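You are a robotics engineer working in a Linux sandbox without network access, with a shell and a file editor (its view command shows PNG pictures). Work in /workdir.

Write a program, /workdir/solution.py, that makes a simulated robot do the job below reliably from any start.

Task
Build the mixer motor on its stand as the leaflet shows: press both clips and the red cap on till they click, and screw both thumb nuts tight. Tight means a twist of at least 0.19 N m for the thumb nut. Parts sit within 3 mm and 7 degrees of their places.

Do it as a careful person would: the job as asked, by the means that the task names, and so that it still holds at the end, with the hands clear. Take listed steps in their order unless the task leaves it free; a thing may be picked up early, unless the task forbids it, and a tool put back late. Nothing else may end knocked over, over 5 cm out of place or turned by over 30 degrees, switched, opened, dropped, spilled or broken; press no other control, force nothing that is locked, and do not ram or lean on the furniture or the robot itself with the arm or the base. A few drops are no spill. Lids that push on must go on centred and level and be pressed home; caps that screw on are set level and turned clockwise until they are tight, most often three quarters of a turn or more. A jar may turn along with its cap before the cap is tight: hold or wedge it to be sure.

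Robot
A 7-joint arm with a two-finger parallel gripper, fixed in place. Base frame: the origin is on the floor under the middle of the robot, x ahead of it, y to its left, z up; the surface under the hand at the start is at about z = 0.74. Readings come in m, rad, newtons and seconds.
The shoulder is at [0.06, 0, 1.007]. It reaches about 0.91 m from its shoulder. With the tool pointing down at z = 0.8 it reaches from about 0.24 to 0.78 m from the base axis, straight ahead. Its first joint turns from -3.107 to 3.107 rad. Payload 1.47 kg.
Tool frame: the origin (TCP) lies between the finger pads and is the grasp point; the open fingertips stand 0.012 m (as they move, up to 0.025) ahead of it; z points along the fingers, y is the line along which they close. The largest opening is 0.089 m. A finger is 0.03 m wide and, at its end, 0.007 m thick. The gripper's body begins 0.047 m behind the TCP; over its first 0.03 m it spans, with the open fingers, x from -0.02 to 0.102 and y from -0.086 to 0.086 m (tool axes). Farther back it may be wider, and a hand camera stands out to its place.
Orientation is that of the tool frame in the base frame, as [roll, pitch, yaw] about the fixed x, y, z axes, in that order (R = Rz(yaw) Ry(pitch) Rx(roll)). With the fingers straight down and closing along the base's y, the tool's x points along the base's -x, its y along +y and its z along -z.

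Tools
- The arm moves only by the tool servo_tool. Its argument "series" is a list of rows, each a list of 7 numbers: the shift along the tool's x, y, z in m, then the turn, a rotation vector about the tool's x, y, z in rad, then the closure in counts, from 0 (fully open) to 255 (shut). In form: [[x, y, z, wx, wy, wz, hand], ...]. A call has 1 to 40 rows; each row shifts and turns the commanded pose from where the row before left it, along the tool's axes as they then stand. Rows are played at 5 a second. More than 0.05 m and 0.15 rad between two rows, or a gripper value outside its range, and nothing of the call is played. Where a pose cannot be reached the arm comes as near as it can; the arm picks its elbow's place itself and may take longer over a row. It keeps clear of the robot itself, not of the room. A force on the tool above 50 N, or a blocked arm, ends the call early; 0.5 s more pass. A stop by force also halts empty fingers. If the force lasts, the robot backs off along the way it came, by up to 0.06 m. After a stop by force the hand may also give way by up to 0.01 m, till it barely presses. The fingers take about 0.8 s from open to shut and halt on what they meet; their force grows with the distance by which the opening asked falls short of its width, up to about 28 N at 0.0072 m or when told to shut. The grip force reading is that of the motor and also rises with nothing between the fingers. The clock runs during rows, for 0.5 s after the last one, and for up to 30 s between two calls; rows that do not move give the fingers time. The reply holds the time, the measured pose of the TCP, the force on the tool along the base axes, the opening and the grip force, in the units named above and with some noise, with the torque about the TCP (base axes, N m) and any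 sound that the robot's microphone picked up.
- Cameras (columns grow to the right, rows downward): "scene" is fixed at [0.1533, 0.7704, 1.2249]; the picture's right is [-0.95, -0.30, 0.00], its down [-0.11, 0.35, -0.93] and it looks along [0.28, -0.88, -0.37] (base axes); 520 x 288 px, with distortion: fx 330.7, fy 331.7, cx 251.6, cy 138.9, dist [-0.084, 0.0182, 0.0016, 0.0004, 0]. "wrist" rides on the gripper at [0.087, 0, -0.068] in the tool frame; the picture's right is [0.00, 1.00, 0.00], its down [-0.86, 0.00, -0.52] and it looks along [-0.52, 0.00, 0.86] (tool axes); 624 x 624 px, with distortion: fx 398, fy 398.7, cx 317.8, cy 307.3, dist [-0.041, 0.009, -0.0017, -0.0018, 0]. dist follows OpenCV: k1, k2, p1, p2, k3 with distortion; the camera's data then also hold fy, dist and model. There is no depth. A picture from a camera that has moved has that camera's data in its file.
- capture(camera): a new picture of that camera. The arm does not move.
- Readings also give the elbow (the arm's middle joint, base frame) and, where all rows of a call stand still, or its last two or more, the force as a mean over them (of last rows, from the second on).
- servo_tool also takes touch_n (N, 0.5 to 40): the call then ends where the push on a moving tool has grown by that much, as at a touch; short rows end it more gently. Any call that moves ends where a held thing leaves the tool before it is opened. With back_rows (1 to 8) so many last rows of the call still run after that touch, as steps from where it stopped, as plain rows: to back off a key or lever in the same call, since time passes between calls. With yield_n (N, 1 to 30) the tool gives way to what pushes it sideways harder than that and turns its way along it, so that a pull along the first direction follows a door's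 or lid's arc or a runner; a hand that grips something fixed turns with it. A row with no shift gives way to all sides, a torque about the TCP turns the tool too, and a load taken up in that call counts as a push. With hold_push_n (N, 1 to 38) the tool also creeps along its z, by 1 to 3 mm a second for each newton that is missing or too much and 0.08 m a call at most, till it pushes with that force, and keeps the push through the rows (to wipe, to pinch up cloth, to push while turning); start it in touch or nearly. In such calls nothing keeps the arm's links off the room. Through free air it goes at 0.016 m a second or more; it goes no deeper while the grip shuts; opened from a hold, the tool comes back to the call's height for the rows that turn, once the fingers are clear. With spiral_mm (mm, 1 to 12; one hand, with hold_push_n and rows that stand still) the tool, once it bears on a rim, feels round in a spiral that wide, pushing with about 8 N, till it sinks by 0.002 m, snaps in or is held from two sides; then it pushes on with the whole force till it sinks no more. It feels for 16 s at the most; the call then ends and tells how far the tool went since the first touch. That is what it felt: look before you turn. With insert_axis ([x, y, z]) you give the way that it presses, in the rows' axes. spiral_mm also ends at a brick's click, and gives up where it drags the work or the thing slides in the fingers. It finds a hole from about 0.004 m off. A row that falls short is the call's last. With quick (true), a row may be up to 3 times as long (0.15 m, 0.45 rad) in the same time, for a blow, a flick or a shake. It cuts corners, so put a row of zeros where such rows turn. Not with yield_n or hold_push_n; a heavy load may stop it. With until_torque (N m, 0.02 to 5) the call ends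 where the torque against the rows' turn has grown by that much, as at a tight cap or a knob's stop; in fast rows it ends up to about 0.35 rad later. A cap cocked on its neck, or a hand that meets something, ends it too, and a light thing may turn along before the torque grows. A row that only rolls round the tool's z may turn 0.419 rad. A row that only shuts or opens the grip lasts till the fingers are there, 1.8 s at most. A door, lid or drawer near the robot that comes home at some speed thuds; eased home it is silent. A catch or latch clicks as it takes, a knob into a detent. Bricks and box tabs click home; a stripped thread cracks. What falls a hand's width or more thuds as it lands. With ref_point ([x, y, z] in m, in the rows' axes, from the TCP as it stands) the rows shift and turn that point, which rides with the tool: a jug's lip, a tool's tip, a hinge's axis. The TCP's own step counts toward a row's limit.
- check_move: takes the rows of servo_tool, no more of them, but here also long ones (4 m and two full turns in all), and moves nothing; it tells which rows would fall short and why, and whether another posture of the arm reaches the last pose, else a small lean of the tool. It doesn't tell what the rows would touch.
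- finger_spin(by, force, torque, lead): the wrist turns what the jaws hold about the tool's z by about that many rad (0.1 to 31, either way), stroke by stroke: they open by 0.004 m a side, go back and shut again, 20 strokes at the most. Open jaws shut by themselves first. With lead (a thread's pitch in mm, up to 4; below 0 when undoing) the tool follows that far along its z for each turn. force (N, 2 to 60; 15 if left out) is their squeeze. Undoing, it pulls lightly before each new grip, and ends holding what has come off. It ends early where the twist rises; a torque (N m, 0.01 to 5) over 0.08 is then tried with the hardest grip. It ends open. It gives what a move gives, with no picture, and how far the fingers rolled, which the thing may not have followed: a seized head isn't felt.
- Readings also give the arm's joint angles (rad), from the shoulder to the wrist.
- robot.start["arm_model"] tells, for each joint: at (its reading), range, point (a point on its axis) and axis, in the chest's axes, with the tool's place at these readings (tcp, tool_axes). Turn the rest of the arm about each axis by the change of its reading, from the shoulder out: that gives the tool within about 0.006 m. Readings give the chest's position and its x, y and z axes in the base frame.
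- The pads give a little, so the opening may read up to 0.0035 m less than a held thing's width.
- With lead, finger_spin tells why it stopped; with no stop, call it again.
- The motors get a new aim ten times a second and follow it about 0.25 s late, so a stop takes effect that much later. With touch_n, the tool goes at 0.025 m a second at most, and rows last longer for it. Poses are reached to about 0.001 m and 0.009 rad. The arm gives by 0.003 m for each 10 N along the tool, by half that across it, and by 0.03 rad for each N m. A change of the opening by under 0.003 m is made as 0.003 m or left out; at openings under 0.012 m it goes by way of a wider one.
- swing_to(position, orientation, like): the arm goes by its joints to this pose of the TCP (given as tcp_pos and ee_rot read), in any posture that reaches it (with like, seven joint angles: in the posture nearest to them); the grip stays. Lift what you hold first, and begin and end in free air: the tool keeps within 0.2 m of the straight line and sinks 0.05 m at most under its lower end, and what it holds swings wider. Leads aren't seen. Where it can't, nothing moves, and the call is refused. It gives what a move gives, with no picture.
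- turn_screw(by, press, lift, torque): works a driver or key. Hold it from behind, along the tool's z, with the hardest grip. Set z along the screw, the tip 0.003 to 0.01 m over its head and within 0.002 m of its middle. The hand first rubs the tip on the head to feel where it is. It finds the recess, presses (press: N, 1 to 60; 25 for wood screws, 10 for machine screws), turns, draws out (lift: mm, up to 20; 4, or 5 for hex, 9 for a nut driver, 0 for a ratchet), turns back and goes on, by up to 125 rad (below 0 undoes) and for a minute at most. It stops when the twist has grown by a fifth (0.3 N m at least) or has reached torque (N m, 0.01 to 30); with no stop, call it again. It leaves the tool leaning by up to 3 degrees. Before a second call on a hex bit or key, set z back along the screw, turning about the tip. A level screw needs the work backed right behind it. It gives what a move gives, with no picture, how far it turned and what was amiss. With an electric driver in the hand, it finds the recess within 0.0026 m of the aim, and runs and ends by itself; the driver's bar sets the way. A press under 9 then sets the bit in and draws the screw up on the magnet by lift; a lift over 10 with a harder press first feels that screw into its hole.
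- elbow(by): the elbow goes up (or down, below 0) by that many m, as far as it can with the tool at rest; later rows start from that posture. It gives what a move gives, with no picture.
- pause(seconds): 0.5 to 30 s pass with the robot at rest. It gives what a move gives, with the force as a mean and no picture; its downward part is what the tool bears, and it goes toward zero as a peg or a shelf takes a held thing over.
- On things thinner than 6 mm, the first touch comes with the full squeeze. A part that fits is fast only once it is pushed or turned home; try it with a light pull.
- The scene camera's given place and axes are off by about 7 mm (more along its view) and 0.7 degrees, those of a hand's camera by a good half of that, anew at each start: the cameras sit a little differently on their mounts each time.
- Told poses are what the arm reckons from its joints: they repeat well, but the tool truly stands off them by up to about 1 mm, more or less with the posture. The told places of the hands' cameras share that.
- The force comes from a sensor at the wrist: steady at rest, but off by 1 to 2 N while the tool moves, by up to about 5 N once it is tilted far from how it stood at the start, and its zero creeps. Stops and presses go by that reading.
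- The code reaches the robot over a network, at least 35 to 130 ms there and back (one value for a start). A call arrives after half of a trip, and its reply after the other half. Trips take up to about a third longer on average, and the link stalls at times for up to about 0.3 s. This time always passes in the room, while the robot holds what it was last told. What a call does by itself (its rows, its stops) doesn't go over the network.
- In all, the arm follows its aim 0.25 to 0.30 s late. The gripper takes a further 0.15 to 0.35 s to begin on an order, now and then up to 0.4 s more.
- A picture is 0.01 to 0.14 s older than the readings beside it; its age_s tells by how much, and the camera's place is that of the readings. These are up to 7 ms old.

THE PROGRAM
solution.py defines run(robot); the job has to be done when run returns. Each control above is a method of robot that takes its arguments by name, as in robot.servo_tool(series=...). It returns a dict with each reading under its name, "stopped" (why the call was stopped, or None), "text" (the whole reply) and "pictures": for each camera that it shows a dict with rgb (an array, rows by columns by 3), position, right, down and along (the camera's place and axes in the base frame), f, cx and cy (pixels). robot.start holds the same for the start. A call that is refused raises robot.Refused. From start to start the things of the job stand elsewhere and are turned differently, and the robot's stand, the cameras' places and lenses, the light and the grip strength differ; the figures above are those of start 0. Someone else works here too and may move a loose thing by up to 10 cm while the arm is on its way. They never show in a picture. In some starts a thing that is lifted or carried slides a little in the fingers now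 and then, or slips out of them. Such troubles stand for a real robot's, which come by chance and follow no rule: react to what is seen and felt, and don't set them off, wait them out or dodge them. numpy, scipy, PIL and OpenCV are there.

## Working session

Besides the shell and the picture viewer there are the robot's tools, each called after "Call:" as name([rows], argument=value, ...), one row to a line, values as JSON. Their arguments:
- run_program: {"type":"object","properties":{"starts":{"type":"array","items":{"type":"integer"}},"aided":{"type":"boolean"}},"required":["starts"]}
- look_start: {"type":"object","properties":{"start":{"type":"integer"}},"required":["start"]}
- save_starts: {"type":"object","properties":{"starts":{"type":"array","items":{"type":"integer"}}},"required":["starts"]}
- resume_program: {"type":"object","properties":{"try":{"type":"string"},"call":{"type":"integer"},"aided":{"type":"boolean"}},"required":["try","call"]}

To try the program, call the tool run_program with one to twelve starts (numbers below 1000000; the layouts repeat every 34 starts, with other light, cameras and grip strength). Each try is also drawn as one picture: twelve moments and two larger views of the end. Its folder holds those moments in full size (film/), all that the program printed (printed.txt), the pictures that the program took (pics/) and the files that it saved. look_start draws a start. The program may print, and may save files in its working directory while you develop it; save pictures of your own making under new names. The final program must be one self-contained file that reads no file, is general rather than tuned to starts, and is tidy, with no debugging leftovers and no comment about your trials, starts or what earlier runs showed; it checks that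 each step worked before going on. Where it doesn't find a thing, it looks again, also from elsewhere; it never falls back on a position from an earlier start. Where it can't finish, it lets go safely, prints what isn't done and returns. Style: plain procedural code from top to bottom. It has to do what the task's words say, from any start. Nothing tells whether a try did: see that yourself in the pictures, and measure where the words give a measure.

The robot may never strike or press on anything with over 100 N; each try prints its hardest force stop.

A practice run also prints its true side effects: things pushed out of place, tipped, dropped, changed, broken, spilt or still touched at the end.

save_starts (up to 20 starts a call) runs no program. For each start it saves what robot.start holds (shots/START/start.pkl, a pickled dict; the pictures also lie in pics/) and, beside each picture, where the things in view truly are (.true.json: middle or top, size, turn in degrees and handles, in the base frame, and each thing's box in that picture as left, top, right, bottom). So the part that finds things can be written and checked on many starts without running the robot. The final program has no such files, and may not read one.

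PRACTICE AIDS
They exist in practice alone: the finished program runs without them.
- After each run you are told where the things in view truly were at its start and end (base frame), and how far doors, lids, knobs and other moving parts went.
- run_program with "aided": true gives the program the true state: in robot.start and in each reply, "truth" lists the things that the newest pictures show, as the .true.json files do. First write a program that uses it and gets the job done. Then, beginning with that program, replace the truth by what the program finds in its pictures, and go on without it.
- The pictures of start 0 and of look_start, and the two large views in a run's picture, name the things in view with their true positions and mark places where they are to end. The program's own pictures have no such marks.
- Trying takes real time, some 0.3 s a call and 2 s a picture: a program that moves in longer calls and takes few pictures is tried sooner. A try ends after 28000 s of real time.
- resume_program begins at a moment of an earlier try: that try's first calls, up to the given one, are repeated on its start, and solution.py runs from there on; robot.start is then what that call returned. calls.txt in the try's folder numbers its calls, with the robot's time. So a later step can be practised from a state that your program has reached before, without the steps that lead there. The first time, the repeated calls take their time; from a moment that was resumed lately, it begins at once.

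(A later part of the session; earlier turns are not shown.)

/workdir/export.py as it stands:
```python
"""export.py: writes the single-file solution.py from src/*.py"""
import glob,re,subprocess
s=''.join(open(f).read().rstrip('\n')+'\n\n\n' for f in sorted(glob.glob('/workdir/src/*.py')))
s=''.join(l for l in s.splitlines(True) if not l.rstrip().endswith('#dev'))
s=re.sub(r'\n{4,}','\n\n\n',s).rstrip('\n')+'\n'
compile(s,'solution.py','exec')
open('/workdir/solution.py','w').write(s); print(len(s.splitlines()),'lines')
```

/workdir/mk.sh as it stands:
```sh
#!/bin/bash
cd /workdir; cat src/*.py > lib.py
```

```bash
cd /workdir && python export.py && python lint.py 130; cp solution.py tmp/solution_035.py; grep -n "TUMBLE" exp_main.py; cat exp_main.py | tail -30; ./mk.sh && cp exp_main.py solution.py
```

```text
2173 lines
2174 lines
6:TUMBLE=False
32:            if TUMBLE:
    ground=obstacles(job,[part]); start=site(job,part,part.pose,ground=ground)
    for spot in free_spots(job,part,ground):
        goal=site(job,part,laid(job,kind,part.pose[:3,:3] if tilt_of(kind,part.pose)<5 else np.eye(3),spot),5.0,ground)
        move=best_move(job,kind,start,goal)
        if move: break
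    else: return True
    pick=approach(job,part,move)
    if pick is None: return
    take(job,part,move,pick)
    R=rot(Z,heading(shoulder_way(job,spot))+180+rng.uniform(-30,30))@rot(Y,rng.uniform(*( (5,25) if kind is ARMATURE else (50,80))))@DOWN
    T=frame(spot+Z*(rng.uniform(70,130)+(60 if kind is ARMATURE else 0)),R)
    travel(job,T); job.held=None; part.pose=None; set_fingers(job,90); job.robot.pause(seconds=2)
    job.lost_at.append(spot); rise(job); search(job,kind)
    say(job,'DROPPED',kind.name,None if part.pose is None else (part.pose[2,:3],middle_of(kind,part.pose)-spot,job.robot.miss(kind,part.pose)))
    return True
def run(robot):
    job=dev.start(robot)
    try:
        if not job.parts:
            any(attempt(job,survey) for _ in range(2))
            say(job,'SURVEY',[p.kind.name for p in job.parts if p.pose is None])
            if TUMBLE:
                rng=np.random.default_rng(int(abs(robot.start['tcp_pos'][1])*1e4))
                for kind in (ARMATURE,BAFFLE,STATOR,COLLAR,PLATE,BRIDGE,CAP):
                    any(attempt(job,tumble,kind,rng) for _ in range(3))
        build(job)
        attempt(job,stand_back)
    except Exception: traceback.print_exc(file=sys.stdout)
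    say(job,'END',fitted_count(job))
    print(' '*3000+'.')
```

Call:
run_program(starts=[266,270,272,273,274,275,276,277,278,279,280,281], aided=true)

```text
start 266: the program ran to its end; ended at 1100 s after 526 calls; force stops 0; side effects: none; picture: runs/035_start266/film.png
truly, at the start (base frame, m): motor bearing middle [0.537, 0.089, 0.744], turned 179.0 degrees; mixer armature middle [0.252, 0.21, 0.81], turned 21.0 degrees; air baffle middle [0.513, -0.004, 0.755], turned -55.0 degrees; wound stator middle [0.438, 0.134, 0.767], turned -165.0 degrees; insulating collar middle [0.697, -0.076, 0.749], turned 26.0 degrees; brush plate middle [0.637, 0.059, 0.746], turned 96.0 degrees; motor brush middle [0.563, 0.157, 0.754], turned -135.0 degrees; copper choke middle [0.512, 0.24, 0.755], turned 38.0 degrees; motor brush middle [0.355, 0.156, 0.748], turned -180.0 degrees; bearing bridge middle [0.834, 0.022, 0.757], turned 120.0 degrees; brush clip middle [0.345, 0.111, 0.746], turned -50.0 degrees; thumb nut middle [0.46, 0.288, 0.754], turned -158.0 degrees; thumb nut middle [0.329, 0.235, 0.763], turned 125.0 degrees; bearing cap middle [0.366, 0.295, 0.756], turned -19.0 degrees
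truly, at the end (base frame, m): air baffle middle [0.516, 0.198, 0.777], turned -45.0 degrees; wound stator middle [0.517, 0.198, 0.81], turned 135.0 degrees; insulating collar middle [0.517, 0.198, 0.837], turned -45.0 degrees; brush plate middle [0.516, 0.198, 0.852], turned 135.0 degrees; bearing bridge middle [0.517, 0.198, 0.867], turned 135.0 degrees; brush clip middle [0.502, 0.184, 0.863], turned -45.0 degrees; thumb nut middle [0.489, 0.225, 0.892], turned 177.0 degrees; brush clip middle [0.531, 0.213, 0.863], turned -45.0 degrees; thumb nut middle [0.543, 0.171, 0.892], turned 103.0 degrees; bearing cap middle [0.517, 0.198, 0.885], turned -19.0 degrees; motor leaflet middle [0.664, 0.317, 0.873], turned -45.0 degrees; motor parts board middle [0.318, 0.346, 0.753], turned -45.0 degrees
                                                                                                                                                                                                                                                                                                                                                                                                                                                                                                                                                                                                                                                                                                                                                                                                                                                                                                                                                                                                                                                                                                                                                                                                                                                                                                                                                                                                                                                                                                                                                                                                                                                    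                                                                                                                                                                                                                                                                                                                                                                                                                                                                                                                                                                                                                                                                                                                                                                                                                                                                                                                                              .

start 270: the program ran to its end; ended at 1159 s after 585 calls; force stops 0; side effects: none; picture: runs/035_start270/film.png
truly, at the start (base frame, m): motor bearing middle [0.262, 0.265, 0.744], turned -81.0 degrees; motor bearing middle [0.408, 0.214, 0.744], turned -83.0 degrees; mixer armature middle [0.359, 0.372, 0.819], turned 112.0 degrees; air baffle middle [0.434, 0.085, 0.755], turned 112.0 degrees; wound stator middle [0.61, 0.17, 0.767], turned -138.0 degrees; insulating collar middle [0.604, 0.034, 0.749], turned 52.0 degrees; brush plate middle [0.702, -0.016, 0.746], turned -71.0 degrees; motor brush middle [0.573, 0.256, 0.748], turned -81.0 degrees; copper choke middle [0.235, 0.494, 0.758], turned 12.0 degrees; motor brush middle [0.243, 0.588, 0.757], turned 12.0 degrees; copper choke middle [0.447, 0.411, 0.745], turned -114.0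 degrees; bearing bridge middle [0.81, 0.19, 0.757], turned 108.0 degrees; brush clip middle [0.41, 0.283, 0.746], turned 143.0 degrees; thumb nut middle [0.136, 0.581, 0.754], turned -117.0 degrees; brush clip middle [0.341, 0.205, 0.746], turned 112.0 degrees; thumb nut middle [0.163, 0.503, 0.763], turned -88.0 degrees
truly, at the end (base frame, m): mixer armature middle [0.481, 0.304, 0.817], turned 142.0 degrees; air baffle middle [0.481, 0.304, 0.777], turned 135.0 degrees; wound stator middle [0.481, 0.305, 0.81], turned 135.0 degrees; insulating collar middle [0.481, 0.304, 0.837], turned 135.0 degrees; brush plate middle [0.48, 0.304, 0.852], turned -45.0 degrees; motor brush middle [0.495, 0.319, 0.859], turned -45.0 degrees; bearing bridge middle [0.48, 0.304, 0.867], turned 135.0 degrees; brush clip middle [0.466, 0.289, 0.863], turned -45.0 degrees; thumb nut middle [0.508, 0.277, 0.892], turned -139.0 degrees; brush clip middle [0.495, 0.319, 0.863], turned 136.0 degrees; thumb nut middle [0.454, 0.331, 0.892], turned -98.0 degrees; bearing cap middle [0.48, 0.304, 0.885], turned 0.0 degrees; motor leaflet middle [0.636, 0.419, 0.873], turned -45.0 degrees; motor parts board middle [0.283, 0.453, 0.753], turned -45.0 degrees
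                                                                                                                                                                                                                                                                                                                                                                                                                                                                                                                                                                                                                                                                                                                                                                                                                                                                                                                                                                                                                                                                                                                                                                                                                                                                                                                                                                                                                                                                                                                                                                                                                                                                                                                                                                                                                                                                                                                                                                                                                                                                                                                                                                                                                                                                                                                                                                                                                                                                                                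                                                                                                  .

start 272: the program ran to its end; ended at 1194 s after 591 calls; force stops 0; side effects: none; picture: runs/035_start272/film.png
truly, at the start (base frame, m): motor bearing middle [0.367, 0.229, 0.744], turned 9.0 degrees; motor bearing middle [0.373, 0.073, 0.744], turned 116.0 degrees; mixer armature middle [0.539, 0.228, 0.81], turned -50.0 degrees; air baffle middle [0.523, -0.403, 0.755], turned 84.0 degrees; wound stator middle [0.424, -0.182, 0.767], turned 118.0 degrees; insulating collar middle [0.421, -0.349, 0.749], turned 85.0 degrees; brush plate middle [0.693, -0.489, 0.746], turned 102.0 degrees; motor brush middle [0.436, 0.188, 0.757], turned -133.0 degrees; copper choke middle [0.427, 0.103, 0.758], turned -145.0 degrees; motor brush middle [0.664, 0.102, 0.748], turned 82.0 degrees; copper choke middle [0.479, 0.238, 0.749], turned -103.0 degrees; bearing bridge middle [0.539, -0.496, 0.757], turned 7.0 degrees; brush clip middle [0.477, 0.213, 0.749], turned -86.0 degrees; thumb nut middle [0.404, -0.086, 0.754], turned 43.0 degrees; brush clip middle [0.572, 0.126, 0.755], turned 74.0 degrees; thumb nut middle [0.585, -0.296, 0.754], turned -134.0 degrees
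truly, at the end (base frame, m): mixer armature middle [0.555, -0.175, 0.817], turned -79.0 degrees; air baffle middle [0.555, -0.175, 0.777], turned 90.0 degrees; wound stator middle [0.556, -0.175, 0.81], turned 90.0 degrees; insulating collar middle [0.555, -0.175, 0.837], turned 90.0 degrees; brush plate middle [0.555, -0.175, 0.852], turned 90.0 degrees; motor brush middle [0.576, -0.175, 0.859], turned -91.0 degrees; bearing bridge middle [0.555, -0.175, 0.867], turned 90.0 degrees; brush clip middle [0.576, -0.175, 0.863], turned -90.0 degrees; thumb nut middle [0.555, -0.213, 0.892], turned 24.0 degrees; brush clip middle [0.534, -0.175, 0.863], turned 90.0 degrees; thumb nut middle [0.555, -0.137, 0.892], turned -38.0 degrees; bearing cap middle [0.555, -0.175, 0.885], turned -84.0 degrees; motor leaflet middle [0.747, -0.203, 0.873], turned -90.0 degrees; motor parts board middle [0.52, 0.07, 0.753], turned -90.0 degrees
                                                                                                                                                                                                                                                                                                                                                                                                                                                                                                                                                                                                                                                                                                                                                                                                                                                                                                                                                                                                                                                                                                                                                                                                                                                                                                                                                                                                                                                                                                             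                                                                                                                                                                                                                                                                                                                                                                                                                                                                                                                                                                                                                                                                                                                                                                                                                                                                                                                                                                                                                                                                                     .

start 273: the program ran to its end; ended at 1076 s after 508 calls; force stops 0; side effects: none; picture: runs/035_start273/film.png
truly, at the start (base frame, m): motor bearing middle [0.281, 0.351, 0.753], turned -137.0 degrees; motor bearing middle [0.337, 0.488, 0.751], turned -42.0 degrees; mixer armature middle [0.276, 0.175, 0.81], turned -55.0 degrees; air baffle middle [0.415, 0.118, 0.755], turned -105.0 degrees; wound stator middle [0.644, 0.023, 0.767], turned 0.0 degrees; insulating collar middle [0.731, -0.112, 0.749], turned -172.0 degrees; brush plate middle [0.474, 0.005, 0.746], turned 85.0 degrees; motor brush middle [0.515, 0.033, 0.744], turned -48.0 degrees; copper choke middle [0.446, 0.465, 0.749], turned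 51.0 degrees; motor brush middle [0.198, 0.456, 0.748], turned 127.0 degrees; copper choke middle [0.132, 0.333, 0.749], turned -162.0 degrees; bearing bridge middle [0.815, 0.003, 0.757], turned -99.0 degrees; brush clip middle [0.262, 0.522, 0.746], turned -46.0 degrees; thumb nut middle [0.486, 0.285, 0.754], turned -159.0 degrees; brush clip middle [0.579, 0.092, 0.746], turned -107.0 degrees; thumb nut middle [0.218, 0.404, 0.763], turned -105.0 degrees
truly, at the end (base frame, m): air baffle middle [0.516, 0.199, 0.777], turned 135.0 degrees; wound stator middle [0.517, 0.198, 0.81], turned -45.0 degrees; insulating collar middle [0.516, 0.198, 0.837], turned 135.0 degrees; brush plate middle [0.516, 0.198, 0.852], turned 135.0 degrees; motor brush middle [0.502, 0.184, 0.859], turned 135.0 degrees; bearing bridge middle [0.516, 0.198, 0.867], turned -45.0 degrees; brush clip middle [0.531, 0.213, 0.863], turned -45.0 degrees; thumb nut middle [0.489, 0.225, 0.892], turned 178.0 degrees; brush clip middle [0.501, 0.184, 0.863], turned -44.0 degrees; thumb nut middle [0.543, 0.171, 0.892], turned -127.0 degrees; bearing cap middle [0.516, 0.198, 0.885], turned -31.0 degrees; motor leaflet middle [0.664, 0.316, 0.873], turned -45.0 degrees; motor parts board middle [0.318, 0.346, 0.753], turned -45.0 degrees
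                                                                                                                                                                                                                                                                                                                                                                                                                                                                                                                                                                                                                                                                                                                                                                                                                                                                                                                                                                                                                                                                                                                                                                                                                                                                                                                                                                                                                                                                                                                                                                                                                                                                                                                                                                                                                                                                                                                                                                                                                                                                                                                                                                                                                                                                                                                                                                                                                                                                                                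                                                                                                  .

start 274: the program ran to its end; ended at 1065 s after 527 calls; force stops 0; side effects: none; picture: runs/035_start274/film.png
truly, at the start (base frame, m): motor bearing middle [0.235, 0.42, 0.744], turned -57.0 degrees; motor bearing middle [0.101, 0.489, 0.753], turned 77.0 degrees; mixer armature middle [-0.071, 0.611, 0.81], turned -58.0 degrees; air baffle middle [0.29, 0.312, 0.755], turned -51.0 degrees; wound stator middle [0.42, 0.252, 0.767], turned -130.0 degrees; insulating collar middle [0.375, 0.386, 0.749], turned 84.0 degrees; brush plate middle [0.659, 0.372, 0.746], turned -84.0 degrees; motor brush middle [0.189, 0.38, 0.748], turned 88.0 degrees; copper choke middle [0.135, 0.813, 0.749], turned -107.0 degrees; motor brush middle [0.024, 0.779, 0.748], turned -97.0 degrees; copper choke middle [0.192, 0.468, 0.749], turned -122.0 degrees; bearing bridge middle [0.559, 0.277, 0.757], turned 171.0 degrees; brush clip middle [0.136, 0.518, 0.755], turned -137.0 degrees; thumb nut middle [-0.001, 0.672, 0.763], turned 72.0 degrees; brush clip middle [0.409, 0.467, 0.746], turned -176.0 degrees; thumb nut middle [-0.009, 0.565, 0.754], turned -39.0 degrees
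truly, at the end (base frame, m): mixer armature middle [0.304, 0.481, 0.817], turned -31.0 degrees; air baffle middle [0.304, 0.481, 0.777], turned 135.0 degrees; wound stator middle [0.304, 0.481, 0.81], turned 135.0 degrees; insulating collar middle [0.304, 0.481, 0.837], turned 135.0 degrees; brush plate middle [0.304, 0.481, 0.852], turned -45.0 degrees; bearing bridge middle [0.304, 0.481, 0.867], turned 135.0 degrees; brush clip middle [0.319, 0.495, 0.863], turned 135.0 degrees; thumb nut middle [0.331, 0.454, 0.892], turned 51.0 degrees; brush clip middle [0.289, 0.466, 0.863], turned 135.0 degrees; thumb nut middle [0.277, 0.508, 0.892], turned -63.0 degrees; bearing cap middle [0.304, 0.481, 0.885], turned 113.0 degrees; motor leaflet middle [0.453, 0.604, 0.873], turned -46.0 degrees; motor parts board middle [0.106, 0.629, 0.753], turned -45.0 degrees
                                                                                                                                                                                                                                                                                                                                                                                                                                                                                                                                                                                                                                                                                                                                                                                                                                                                                                                                                                                                                                                                                                                                                                                                                                                                                                                                                                                                                                                                                                                                                                                  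                                                                                                                                                                                                                                                                                                                                                                                                                                                                                                                                                                                                                                                                                                                                                                                                                                                                                                                                                                                                                .

start 275: the program ran to its end; ended at 1213 s after 612 calls; force stops 1, the hardest at 50 N; side effects: none; picture: runs/035_start275/film.png
truly, at the start (base frame, m): motor bearing middle [0.521, 0.508, 0.753], turned -144.0 degrees; motor bearing middle [0.672, 0.464, 0.744], turned -42.0 degrees; mixer armature middle [0.736, 0.512, 0.81], turned -162.0 degrees; air baffle middle [0.376, 0.036, 0.755], turned -130.0 degrees; wound stator middle [0.483, 0.048, 0.767], turned -78.0 degrees; insulating collar middle [0.421, -0.131, 0.749], turned -165.0 degrees; brush plate middle [0.71, -0.163, 0.746], turned -85.0 degrees; motor brush middle [0.477, 0.579, 0.748], turned -103.0 degrees; copper choke middle [0.57, 0.244, 0.749], turned -63.0 degrees; motor brush middle [0.359,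 0.579, 0.748], turned -13.0 degrees; copper choke middle [0.355, 0.166, 0.749], turned -69.0 degrees; bearing bridge middle [0.526, -0.112, 0.757], turned -121.0 degrees; brush clip middle [0.34, 0.301, 0.746], turned 116.0 degrees; thumb nut middle [0.586, 0.562, 0.754], turned 72.0 degrees; brush clip middle [0.333, 0.263, 0.746], turned 51.0 degrees; thumb nut middle [0.472, 0.215, 0.76], turned -74.0 degrees
truly, at the end (base frame, m): air baffle middle [0.505, 0.176, 0.777], turned 90.0 degrees; wound stator middle [0.505, 0.176, 0.81], turned -90.0 degrees; insulating collar middle [0.505, 0.176, 0.837], turned -90.0 degrees; brush plate middle [0.506, 0.175, 0.852], turned -90.0 degrees; bearing bridge middle [0.505, 0.176, 0.867], turned -90.0 degrees; brush clip middle [0.527, 0.175, 0.863], turned -90.0 degrees; thumb nut middle [0.505, 0.137, 0.892], turned 53.0 degrees; brush clip middle [0.485, 0.175, 0.863], turned -90.0 degrees; thumb nut middle [0.505, 0.213, 0.892], turned -98.0 degrees; bearing cap middle [0.505, 0.176, 0.885], turned -145.0 degrees; motor leaflet middle [0.704, 0.137, 0.873], turned -90.0 degrees; motor parts board middle [0.47, 0.42, 0.753], turned -90.0 degrees
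                                                                                                                                                                                                                                                                                                                                                                                                                                                                                                                                                                                                                                                                                                                                                                                                                                                                                                                                                                                                                                                                                                                                                                                                                                                                                                                                                                                                                                                                                                                                                                                                                                                                                                                                                                                                                                                                                                                                                                                                                                                                                                                                                                                                                                                                                                                                                                                                                                                                                                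                                                                                                  .

start 276: the program ran to its end; ended at 1159 s after 569 calls; force stops 0; side effects: none; picture: runs/035_start276/film.png
truly, at the start (base frame, m): motor bearing middle [0.525, 0.2, 0.75], turned -38.0 degrees; motor bearing middle [0.459, 0.158, 0.744], turned 134.0 degrees; mixer armature middle [0.149, 0.395, 0.81], turned 168.0 degrees; air baffle middle [0.392, 0.205, 0.755], turned 86.0 degrees; wound stator middle [0.55, 0.117, 0.767], turned -118.0 degrees; insulating collar middle [0.632, -0.004, 0.749], turned 163.0 degrees; brush plate middle [0.747, 0.058, 0.746], turned 151.0 degrees; copper choke middle [0.235, 0.291, 0.749], turned -119.0 degrees; motor brush middle [0.158, 0.477, 0.748], turned -12.0 degrees; copper choke middle [0.398, 0.593, 0.749], turned 61.0 degrees; bearing bridge middle [0.847, 0.181, 0.757], turned -151.0 degrees; brush clip middle [0.311, 0.325, 0.755], turned 118.0 degrees; thumb nut middle [0.432, 0.354, 0.763], turned -97.0 degrees; brush clip middle [0.496, 0.361, 0.746], turned -137.0 degrees; thumb nut middle [0.446, 0.607, 0.754], turned 116.0 degrees; bearing cap middle [0.33, 0.456, 0.756], turned 28.0 degrees
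truly, at the end (base frame, m): air baffle middle [0.516, 0.268, 0.777], turned -45.0 degrees; wound stator middle [0.516, 0.269, 0.81], turned -45.0 degrees; insulating collar middle [0.516, 0.269, 0.837], turned 135.0 degrees; brush plate middle [0.516, 0.269, 0.852], turned 135.0 degrees; motor brush middle [0.501, 0.255, 0.859], turned 135.0 degrees; bearing bridge middle [0.516, 0.269, 0.867], turned 135.0 degrees; brush clip middle [0.501, 0.254, 0.863], turned 135.0 degrees; thumb nut middle [0.489, 0.296, 0.892], turned -121.0 degrees; brush clip middle [0.531, 0.284, 0.863], turned 135.0 degrees; thumb nut middle [0.543, 0.242, 0.892], turned 95.0 degrees; bearing cap middle [0.516, 0.269, 0.885], turned 43.0 degrees; motor leaflet middle [0.664, 0.388, 0.873], turned -45.0 degrees; motor parts board middle [0.318, 0.417, 0.753], turned -45.0 degrees
                                                                                                                                                                                                                                                                                                                                                                                                                                                                                                                                                                                                                                                                                                                                                                                                                                                                                                                                                                                                                                                                                                                                                                                                                                                                                                                                                                                                                                                                                                                                                                                     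                                                                                                                                                                                                                                                                                                                                                                                                                                                                                                                                                                                                                                                                                                                                                                                                                                                                                                                                                                                                             .

start 277: the program ran to its end; ended at 1212 s after 624 calls; force stops 0; side effects: none; picture: runs/035_start277/film.png
truly, at the start (base frame, m): motor bearing middle [0.566, 0.137, 0.744], turned 72.0 degrees; motor bearing middle [0.105, 0.441, 0.744], turned 81.0 degrees; mixer armature middle [0.436, 0.15, 0.81], turned -116.0 degrees; air baffle middle [0.518, 0.072, 0.755], turned -23.0 degrees; wound stator middle [0.827, 0.151, 0.767], turned -173.0 degrees; insulating collar middle [0.722, -0.052, 0.749], turned 122.0 degrees; brush plate middle [0.739, 0.067, 0.746], turned 122.0 degrees; motor brush middle [0.541, 0.333, 0.748], turned -97.0 degrees; copper choke middle [0.349, 0.406, 0.758], turned -31.0 degrees; motor brush middle [0.347, 0.215, 0.748], turned -51.0 degrees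; bearing bridge middle [0.641, 0.186, 0.757], turned 98.0 degrees; brush clip middle [0.272, 0.402, 0.755], turned -9.0 degrees; thumb nut middle [0.153, 0.482, 0.754], turned 122.0 degrees; brush clip middle [0.534, 0.609, 0.746], turned 69.0 degrees; thumb nut middle [0.498, 0.361, 0.754], turned -94.0 degrees; bearing cap middle [0.445, 0.255, 0.75], turned -58.0 degrees
truly, at the end (base frame, m): air baffle middle [0.516, 0.269, 0.777], turned 135.0 degrees; wound stator middle [0.516, 0.268, 0.81], turned 135.0 degrees; insulating collar middle [0.516, 0.268, 0.837], turned 135.0 degrees; brush plate middle [0.517, 0.268, 0.852], turned 135.0 degrees; motor brush middle [0.531, 0.283, 0.859], turned -45.0 degrees; motor brush middle [0.502, 0.254, 0.859], turned -44.0 degrees; bearing bridge middle [0.517, 0.268, 0.867], turned 135.0 degrees; brush clip middle [0.502, 0.254, 0.863], turned -45.0 degrees; thumb nut middle [0.543, 0.242, 0.892], turned 49.0 degrees; brush clip middle [0.531, 0.283, 0.863], turned 135.0 degrees; thumb nut middle [0.489, 0.296, 0.892], turned -119.0 degrees; bearing cap middle [0.517, 0.268, 0.885], turned -16.0 degrees; motor leaflet middle [0.664, 0.388, 0.873], turned -45.0 degrees; motor parts board middle [0.318, 0.417, 0.753], turned -45.0 degrees
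                                                                                                                                                                                                                                                                                                                                                                                                                                                                                                                                                                                                                                                                                                                                                                                                                                                                                                                                                                                                                                                                                                                                                                                                                                                                                                                                                                                                                                                                                                                                                                                                                                                                                                                                                                                                                                                                                                                                                                                                                                                                                                                                                                                                                                                                                                                                                                                                                                                                                                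                                                                                                  .

start 278: the program ran to its end; ended at 1097 s after 551 calls; force stops 0; side effects: none; picture: runs/035_start278/film.png
truly, at the start (base frame, m): motor bearing middle [0.338, 0.237, 0.744], turned 99.0 degrees; motor bearing middle [0.267, 0.589, 0.753], turned 47.0 degrees; mixer armature middle [0.37, 0.175, 0.81], turned 162.0 degrees; air baffle middle [0.687, -0.032, 0.755], turned -127.0 degrees; wound stator middle [0.629, 0.196, 0.767], turned 104.0 degrees; insulating collar middle [0.535, 0.09, 0.749], turned 86.0 degrees; brush plate middle [0.759, 0.079, 0.746], turned -99.0 degrees; motor brush middle [0.084, 0.493, 0.748], turned 44.0 degrees; copper choke middle [0.383, 0.499, 0.758], turned -42.0 degrees; motor brush middle [0.131, 0.542, 0.748], turned -147.0 degrees; copper choke middle [0.21, 0.324, 0.749], turned -170.0 degrees; bearing bridge middle [0.554, 0.244, 0.757], turned -136.0 degrees; brush clip middle [0.204, 0.602, 0.746], turned 34.0 degrees; thumb nut middle [0.101, 0.426, 0.754], turned -59.0 degrees; brush clip middle [0.337, 0.486, 0.755], turned 70.0 degrees; thumb nut middle [0.477, 0.638, 0.754], turned -13.0 degrees
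truly, at the end (base frame, m): mixer armature middle [0.481, 0.304, 0.817], turned 162.0 degrees; air baffle middle [0.481, 0.304, 0.777], turned -45.0 degrees; wound stator middle [0.481, 0.304, 0.81], turned 135.0 degrees; insulating collar middle [0.481, 0.304, 0.837], turned 135.0 degrees; brush plate middle [0.481, 0.305, 0.852], turned -45.0 degrees; motor brush middle [0.466, 0.29, 0.859], turned -45.0 degrees; bearing bridge middle [0.48, 0.304, 0.867], turned 135.0 degrees; brush clip middle [0.496, 0.319, 0.863], turned -45.0 degrees; thumb nut middle [0.508, 0.277, 0.892], turned -79.0 degrees; brush clip middle [0.466, 0.29, 0.863], turned 135.0 degrees; thumb nut middle [0.454, 0.331, 0.892], turned -36.0 degrees; bearing cap middle [0.48, 0.304, 0.885], turned -160.0 degrees; motor leaflet middle [0.628, 0.423, 0.873], turned -45.0 degrees; motor parts board middle [0.283, 0.453, 0.753], turned -45.0 degrees
                                                                                                                                                                                                                                                                                                                                                                                                                                                                                                                                                                                                                                                                                                                                                                                                                                                                                                                                                                                                                                                                                                                                                                                                                                                                                                                                                                                                                                                                                                                    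                                                                                                                                                                                                                                                                                                                                                                                                                                                                                                                                                                                                                                                                                                                                                                                                                                                                                                                                                                                                                                                                              .

start 279: the program ran to its end; ended at 1144 s after 560 calls; force stops 0; side effects: none; picture: runs/035_start279/film.png
truly, at the start (base frame, m): motor bearing middle [0.382, 0.263, 0.744], turned 122.0 degrees; motor bearing middle [0.39, 0.334, 0.75], turned -78.0 degrees; mixer armature middle [0.089, 0.475, 0.81], turned -123.0 degrees; air baffle middle [0.41, 0.138, 0.755], turned -118.0 degrees; wound stator middle [0.551, 0.236, 0.767], turned 49.0 degrees; insulating collar middle [0.684, 0.051, 0.749], turned -67.0 degrees; brush plate middle [0.587, 0.117, 0.746], turned 32.0 degrees; motor brush middle [0.44, 0.291, 0.754], turned 13.0 degrees; copper choke middle [0.347, 0.412, 0.758], turned 66.0 degrees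; motor brush middle [0.144, 0.621, 0.748], turned 164.0 degrees; copper choke middle [0.258, 0.716, 0.749], turned -119.0 degrees; bearing bridge middle [0.767, 0.178, 0.757], turned 99.0 degrees; brush clip middle [0.451, 0.438, 0.746], turned -140.0 degrees; thumb nut middle [0.353, 0.549, 0.754], turned -78.0 degrees; brush clip middle [0.137, 0.511, 0.755], turned -89.0 degrees; thumb nut middle [0.048, 0.527, 0.754], turned 160.0 degrees
truly, at the end (base frame, m): air baffle middle [0.445, 0.339, 0.777], turned 135.0 degrees; wound stator middle [0.446, 0.339, 0.81], turned 135.0 degrees; insulating collar middle [0.445, 0.34, 0.837], turned -45.0 degrees; brush plate middle [0.446, 0.339, 0.852], turned -45.0 degrees; motor brush middle [0.461, 0.354, 0.859], turned 135.0 degrees; bearing bridge middle [0.446, 0.339, 0.867], turned 135.0 degrees; brush clip middle [0.431, 0.325, 0.863], turned -45.0 degrees; thumb nut middle [0.419, 0.366, 0.892], turned 68.0 degrees; brush clip middle [0.461, 0.354, 0.863], turned -45.0 degrees; thumb nut middle [0.472, 0.313, 0.892], turned 140.0 degrees; bearing cap middle [0.446, 0.339, 0.885], turned -53.0 degrees; motor leaflet middle [0.586, 0.477, 0.873], turned -45.0 degrees; motor parts board middle [0.247, 0.488, 0.753], turned -45.0 degrees
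                                                                                                                                                                                                                                                                                                                                                                                                                                                                                                                                                                                                                                                                                                                                                                                                                                                                                                                                                                                                                                                                                                                                                                                                                                                                                                                                                                                                                                                                                                                                                                                                                                                                                                                                                                                                                                                                                                                                                                                                                                                                                                                                                                                                                                                                                                                                                                                                                                                                                                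                                                                                                  .

start 280: the program ran to its end; ended at 1079 s after 518 calls; force stops 0; side effects: none; picture: runs/035_start280/film.png
truly, at the start (base frame, m): motor bearing middle [0.473, 0.305, 0.753], turned 174.0 degrees; motor bearing middle [0.489, -0.032, 0.75], turned -107.0 degrees; mixer armature middle [0.452, 0.23, 0.819], turned 87.0 degrees; air baffle middle [0.361, -0.065, 0.755], turned -88.0 degrees; wound stator middle [0.466, -0.207, 0.767], turned -23.0 degrees; insulating collar middle [0.344, -0.299, 0.749], turned 16.0 degrees; brush plate middle [0.64, -0.296, 0.746], turned -59.0 degrees; motor brush middle [0.371, 0.333, 0.757], turned -74.0 degrees; copper choke middle [0.51, 0.082, 0.749], turned -1.0 degrees; motor brush middle [0.391, 0.375, 0.757], turned 168.0 degrees; copper choke middle [0.362, 0.092, 0.749], turned 70.0 degrees; bearing bridge middle [0.309, -0.188, 0.757], turned 77.0 degrees; brush clip middle [0.657, 0.371, 0.746], turned 73.0 degrees; thumb nut middle [0.288, 0.312, 0.754], turned 38.0 degrees; brush clip middle [0.297, 0.432, 0.746], turned 41.0 degrees; thumb nut middle [0.4, 0.45, 0.754], turned -91.0 degrees
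truly, at the end (base frame, m): mixer armature middle [0.455, 0.025, 0.817], turned 87.0 degrees; air baffle middle [0.455, 0.025, 0.777], turned -90.0 degrees; wound stator middle [0.455, 0.025, 0.81], turned -90.0 degrees; insulating collar middle [0.455, 0.025, 0.837], turned 90.0 degrees; brush plate middle [0.455, 0.025, 0.852], turned -90.0 degrees; motor brush middle [0.435, 0.025, 0.859], turned -90.0 degrees; motor brush middle [0.476, 0.025, 0.859], turned 90.0 degrees; bearing bridge middle [0.455, 0.025, 0.867], turned 90.0 degrees; brush clip middle [0.434, 0.025, 0.863], turned 90.0 degrees; thumb nut middle [0.455, 0.063, 0.892], turned 14.0 degrees; brush clip middle [0.476, 0.025, 0.863], turned 90.0 degrees; thumb nut middle [0.455, -0.013, 0.892], turned -113.0 degrees; bearing cap middle [0.455, 0.025, 0.885], turned 32.0 degrees; motor leaflet middle [0.644, 0.005, 0.873], turned -90.0 degrees; motor parts board middle [0.42, 0.27, 0.753], turned -90.0 degrees
                                                                                                                                                                                                                                                                                                                                                                                                                                                                                                                                                                                                                                                                                                                                                                                                                                                                                                                                                                                                                                                                                                                                                                                                                                                                                                                                                                                                                                                         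                                                                                                                                                                                                                                                                                                                                                                                                                                                                                                                                                                                                                                                                                                                                                                                                                                                                                                                                                                                                                                                                                                                                         .

start 281: the program ran to its end; ended at 1062 s after 548 calls; force stops 0; side effects: none; picture: runs/035_start281/film.png
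truly, at the start (base frame, m): motor bearing middle [0.381, -0.128, 0.744], turned 85.0 degrees; motor bearing middle [0.471, -0.32, 0.744], turned 115.0 degrees; mixer armature middle [0.385, 0.067, 0.81], turned -153.0 degrees; air baffle middle [0.454, -0.138, 0.755], turned 108.0 degrees; wound stator middle [0.561, -0.329, 0.767], turned -115.0 degrees; insulating collar middle [0.469, -0.516, 0.749], turned -119.0 degrees; brush plate middle [0.593, -0.515, 0.746], turned 45.0 degrees; motor brush middle [0.598, 0.126, 0.757], turned 107.0 degrees; copper choke middle [0.392, 0.144, 0.749], turned -21.0 degrees; motor brush middle [0.54, -0.12, 0.754], turned -31.0 degrees; copper choke middle [0.55, 0.228, 0.749], turned 154.0 degrees; bearing bridge middle [0.711, -0.499, 0.757], turned -128.0 degrees; brush clip middle [0.505, 0.096, 0.755], turned -82.0 degrees; thumb nut middle [0.514, 0.04, 0.763], turned -96.0 degrees; brush clip middle [0.478, -0.371, 0.746], turned -140.0 degrees; thumb nut middle [0.766, 0.064, 0.754], turned 19.0 degrees
truly, at the end (base frame, m): mixer armature middle [0.555, -0.175, 0.817], turned -123.0 degrees; air baffle middle [0.555, -0.175, 0.777], turned 90.0 degrees; wound stator middle [0.555, -0.175, 0.81], turned -90.0 degrees; insulating collar middle [0.555, -0.175, 0.837], turned -90.0 degrees; brush plate middle [0.555, -0.175, 0.852], turned 90.0 degrees; motor brush middle [0.576, -0.174, 0.859], turned 90.0 degrees; motor brush middle [0.535, -0.175, 0.859], turned 90.0 degrees; bearing bridge middle [0.555, -0.175, 0.867], turned -90.0 degrees; brush clip middle [0.576, -0.175, 0.863], turned -90.0 degrees; thumb nut middle [0.555, -0.137, 0.892], turned -121.0 degrees; brush clip middle [0.534, -0.175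, 0.863], turned -90.0 degrees; thumb nut middle [0.555, -0.213, 0.892], turned -9.0 degrees; bearing cap middle [0.555, -0.175, 0.885], turned -135.0 degrees; motor leaflet middle [0.749, -0.203, 0.873], turned -90.0 degrees; motor parts board middle [0.52, 0.07, 0.753], turned -90.0 degrees
                                                                                                                                                                                                                                                                                                                                                                                                                                                                                                                                                                                                                                                                                                                                                                                                                                                                                                                                                                                                                                                                                                                                                                                                                                                                                                                                                                                                                                                                                                                                                                                                                                                                                                                                                                                                                                                                                                                                                                                                                                                                                                                                                                                          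                                                                                                                                                                                                                                                                                                                                                                                                        .
```

```bash
cd /workdir && W=450 python sm.py 035; grep -n "force" runs/035_start275/printed.txt | head; grep -n -i "force" runs/035_start275/calls.txt | head
```

```text
035_start266 [] |0 choke@21>rest beari@40(c19 L45>45) NOCARRY@55 REF |3 stato@121 !the stator is no longer where it was. stato@135 |9 brush@273 insp@296:0.71/0.82 T[-0.6, -2.3, 0.1] |10 clip@296 pressT14 |11 clip@331>rest clip@350 pressT14 |14 cap@432 pressT9 |15 nut@462 s21 s16 s1 tw.25T |16 nut@494 s17 s16 s4 tw.25T END 17 1100s 

035_start270 [] |0 beari@21(c18 L50>50) |1 armat@48 insp@73:0.38/0.39 T[1.2, 0.5, 0.6] |2 baffl@73 !the air baffle is no longer where it was. baffl@83 |5 plate@150 insp@174:0.45/0.58 T[0.5, -0.2, 0.6] |6 choke@174>rest choke@192(c16 L60>3 ... .4, 180.0] |10 clip@330(c14 L55>35) pressT18 |11 clip@369 pressT15 |14 cap@450 cap@457 hold[0.29, 0.39, 0.4, -0.07, 0.14, -0.03, 0.01] pressF25 pressT10 |15 nut@523 s16 s15 s6 tw.25T |16 nut@552 s18 s16 s4 tw.25T END 17 1159s 

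035_start272 [] |0 nut@25>rest(c16 L40>50) beari@44(c18 L50>50) |4 colla@153 resync@174:[-0.4 -0.6 -3.5] 0 |8 brush@249 insp@273:0.72/0.8 T[0.5, 0.5, 1.3] |10 clip@297 pressT16 |11 clip@333>rest clip@350>rest(c14 L55>35) clip@367 pressT15 |14 cap@448 cap@456 pressT10 |15 nut@490>rest nut@508>rest nut@527 s18 s16 s4 tw.25T |16 nut@558 s18 s16 s3 tw.25T END 17 1193s 

035_start273 [] |0 beari@21(c19 L50>50) |5 plate@140 insp@165:0.55/0.64 T[0.7, 0.2, 1.0] |8 brush@213>rest(c16 L60>30) REF brush@232 insp@260:0.66/0.71 T[1.4, 0.2, 1.8, 180.0] |9 brush@260 !the brush has slipped. brush@278 |10 clip@301 pressT13 |11 clip@335 pressT16 |14 cap@416 pressT10 |15 nut@447 s16 s6 tw.25T |16 nut@475 s19 s16 s2 tw.25T END 17 1076s 

035_start274 [] |0 beari@23(c18 L50>50) |2 baffl@74 hold[0.43, 0.56, 0.67, -0.02, -0.2, 0.09, -4.24] |4 colla@122 yield@143:57.84 yield@149:57.6  spiral@150:[-0.91 7.04 7.3 ]  hold[0.33, 0.48, -0.09, -0.01, -0.79, 0.46, -7.01] yield@156:5 ... .3, 1.0] |7 choke@213 insp@239:0.48/0.56 T[-0.4, -0.2, 1.0] |9 brush@264>rest brush@282 |10 clip@310 pressT16 |11 clip@347 pressT15 |14 cap@429 pressT10 |15 nut@463 s20 s16 s2 tw.25T |16 nut@495 s18 s16 s4 tw.25T END 17 1065s 

035_start275 !a move was stopped: the force on the tool pass [] |0 beari@45(c19 L50>50) !the bearing has slipped. beari@70(c19 L50>50) |1 armat@100 hold[0.38, 0.39, -0.48, 0.12, -0.16, -0.0, 0.06] yield@123:18.42 yield@130:18.37 spiral@13 ... 7, -0.2, 0.3] |8 brush@293 resync@316:[ 0.3 -0.7 -1.6] 0 |10 clip@343 pressF25 pressT15 |11 clip@402 pressT16 |14 cap@483 pressT11 |15 nut@514>rest nut@532 s21 s16 s1 tw.25T |16 nut@561>rest nut@578 s16 s5 tw.25T END 17 1213s 

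035_start276 [] |0 beari@23(c16 L20>18) |5 plate@144 insp@169:0.59/0.67 T[0.0, 0.7, 0.6] |10 clip@267 !the clip has slipped. clip@291 pressT16 |11 clip@328>rest(c14 L60>30) clip@345>rest(c14 L60>30) clip@364 pressT14 |12 bridg@401 !the bridge has slipped. bridg@424(c19 L35>31) |14 cap@472 pressT9 |15 nut@502 s18 s16 s4 tw.25T |16 nut@532 s20 s16 s2 tw.25T END 17 1159s 

035_start277 [] |0 brush@21>rest beari@38(c20 L0>0) |2 baffl@89 yield@108:82.25 resync@116:[-0.65 -0.15 -1.63 |4 colla@144 hold[0.36, 0.5, -0.87, -0.04, -0.76, -0.85, 5.12] |5 plate@166 !the brush plate is no longer where it was. plate@18 ... 3  spiral@488:[-0.24 1.29 0.63]  pressF30 resync@509:[ 2.33 -0.92 -2.1  pressT12 |15 nut@528 s20 s16 s2 tw.25T |16 nut@558 !the thumb nut has slipped. nut@576 !the thumb nut has slipped. nut@592 s17 s16 s4 tw.25T END 17 1212s 

035_start278 [] |0 beari@23(c20 L0>0) |2 baffl@74 resync@98:[ 1.38 -0.51 -1.56 |5 plate@149 resync@171:[ 0.15 -1.41 -4.9  insp@174:0.52/0.61 T[0.0, 0.7, 0.8] |7 choke@197 insp@220:0.47/0.56 T[0.4, 0.0, 1.6] |10 clip@269 pressT16 |11 clip@306>rest(c13 L50>40) clip@325>rest(c14 L55>35) clip@348 pressT15 |14 cap@434 pressT12 |15 nut@467>rest nut@488 s21 s16 s1 tw.25T |16 nut@518 s17 s16 s5 tw.25T END 17 1097s 

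035_start279 [] |0 beari@21(c19 L50>50) |3 stato@97 resync@119:[ 1.13 -0.99 -0.94 |4 colla@122 yield@140:57.94 yield@146:57.74 spiral@147:[-1.86 1.03 0.64]  |8 brush@227(c14 L35>35) NOCARRY@240 |10 clip@278>rest clip@297 pressT15 |11 clip ... ressT16 |12 bridg@369 resync@390:[-0.22 -0.92 -3.97 |14 cap@416 cap@424 pressT9 |15 nut@456>rest hold[0.42, 0.56, 0.75, 0.04, -0.93, 6.0, 0.23] nut@475>rest nut@494 s18 s16 s4 tw.25T |16 nut@526 s19 s16 s3 tw.25T END 17 1144s 

035_start280 [] |0 beari@23(c18 L20>20) !the bearing has slipped. beari@48(c20 L0>0) |4 colla@144 yield@162:57.95 yield@168:45.63 spiral@169:[-0.03 -0.96 -0.07 resync@172:[ 3.6 -3. -3.1] 0. |5 plate@175 insp@200:0.55/0.67 T[-0.8, -0.4, 0. ... :[-2.38 -2.43 -0.29 resync@300:[-3.3 -1. -1.19] 0 insp@303:0.63/0.76 T[-1.8, -1.0, 1.4] |10 clip@303 pressT16 |11 clip@342 pressT17 |14 cap@423 pressT11 |15 nut@455 s21 s16 s1 tw.25T |16 nut@484 s17 s16 s4 tw.25T END 17 1079s 

035_start281 [] |0 beari@21(c18 L50>50) |4 colla@117 resync@138:[-0.9 0.1 -2.8] 0. |10 clip@262 pressT15 |11 clip@297 pressT15 |12 bridg@333 !the bridge has slipped. !no way was found to take the bridge. bridg@364>rest(c15 L25>25) bridg@382(c18 L35>31) |14 cap@434 pressT11 |15 nut@467 s19 s16 s3 tw.25T |16 nut@495>rest nut@515 s21 s15 s2 tw.25T END 17 1062s 

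1:Trying again: a move was stopped: the force on the tool passed its limit at 50 N (the readings are from after the stop); the commanded pose is now the measured one.
```

```bash
cd /workdir && head -5 runs/035_start275/printed.txt | cut -c1-300; head -24 runs/035_start275/calls.txt | cut -c1-220; ls runs/035_start275/ runs/035_start275/v | head -40 | tr '\n' ' '
```

```text
Trying again: a move was stopped: the force on the tool passed its limit at 50 N (the readings are from after the stop); the commanded pose is now the measured one.
[35 52s] find red cap [0.88] [[-78.0, -92.0, 7.0]]
[35 52s] find brush plate [0.73] [[338.0, 206.0, 6.0]]
[35 52s] find armature [0.64] [[-337.0, 232.0, 70.0]]
[35 52s] find air baffle [0.77] [[140.0, -129.0, 15.0]]
1 1.1 s servo_tool
2 4.3 s swing_to
3 4.5 s capture
4 7.5 s swing_to
5 7.6 s capture
6 10.8 s swing_to
7 10.9 s capture
8 16.4 s swing_to
9 16.5 s capture
10 19.7 s swing_to
11 19.8 s capture
12 21.3 s swing_to
13 22.9 s pause
14 23.8 s servo_tool
15 25.6 s servo_tool
16 27.7 s swing_to
17 27.8 s capture
18 30.7 s swing_to
19 30.8 s capture
20 34.0 s swing_to
21 34.1 s capture
22 39.6 s swing_to
23 39.7 s capture
24 42.9 s swing_to
runs/035_start275/: calls.txt cp_0.pkl cp_1.pkl cp_10.pkl cp_11.pkl cp_12.pkl cp_13.pkl cp_14.pkl cp_15.pkl cp_16.pkl cp_2.pkl cp_3.pkl cp_4.pkl cp_5.pkl cp_6.pkl cp_7.pkl cp_8.pkl cp_9.pkl film film.png log.txt pics printed.txt solution.py v  runs/035_start275/v: 100.pkl 105.pkl 107.pkl 11.pkl 116.pkl 120.pkl 127.pkl 134.pkl 136.pkl 139.pkl 142.pkl 150.pkl 
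```

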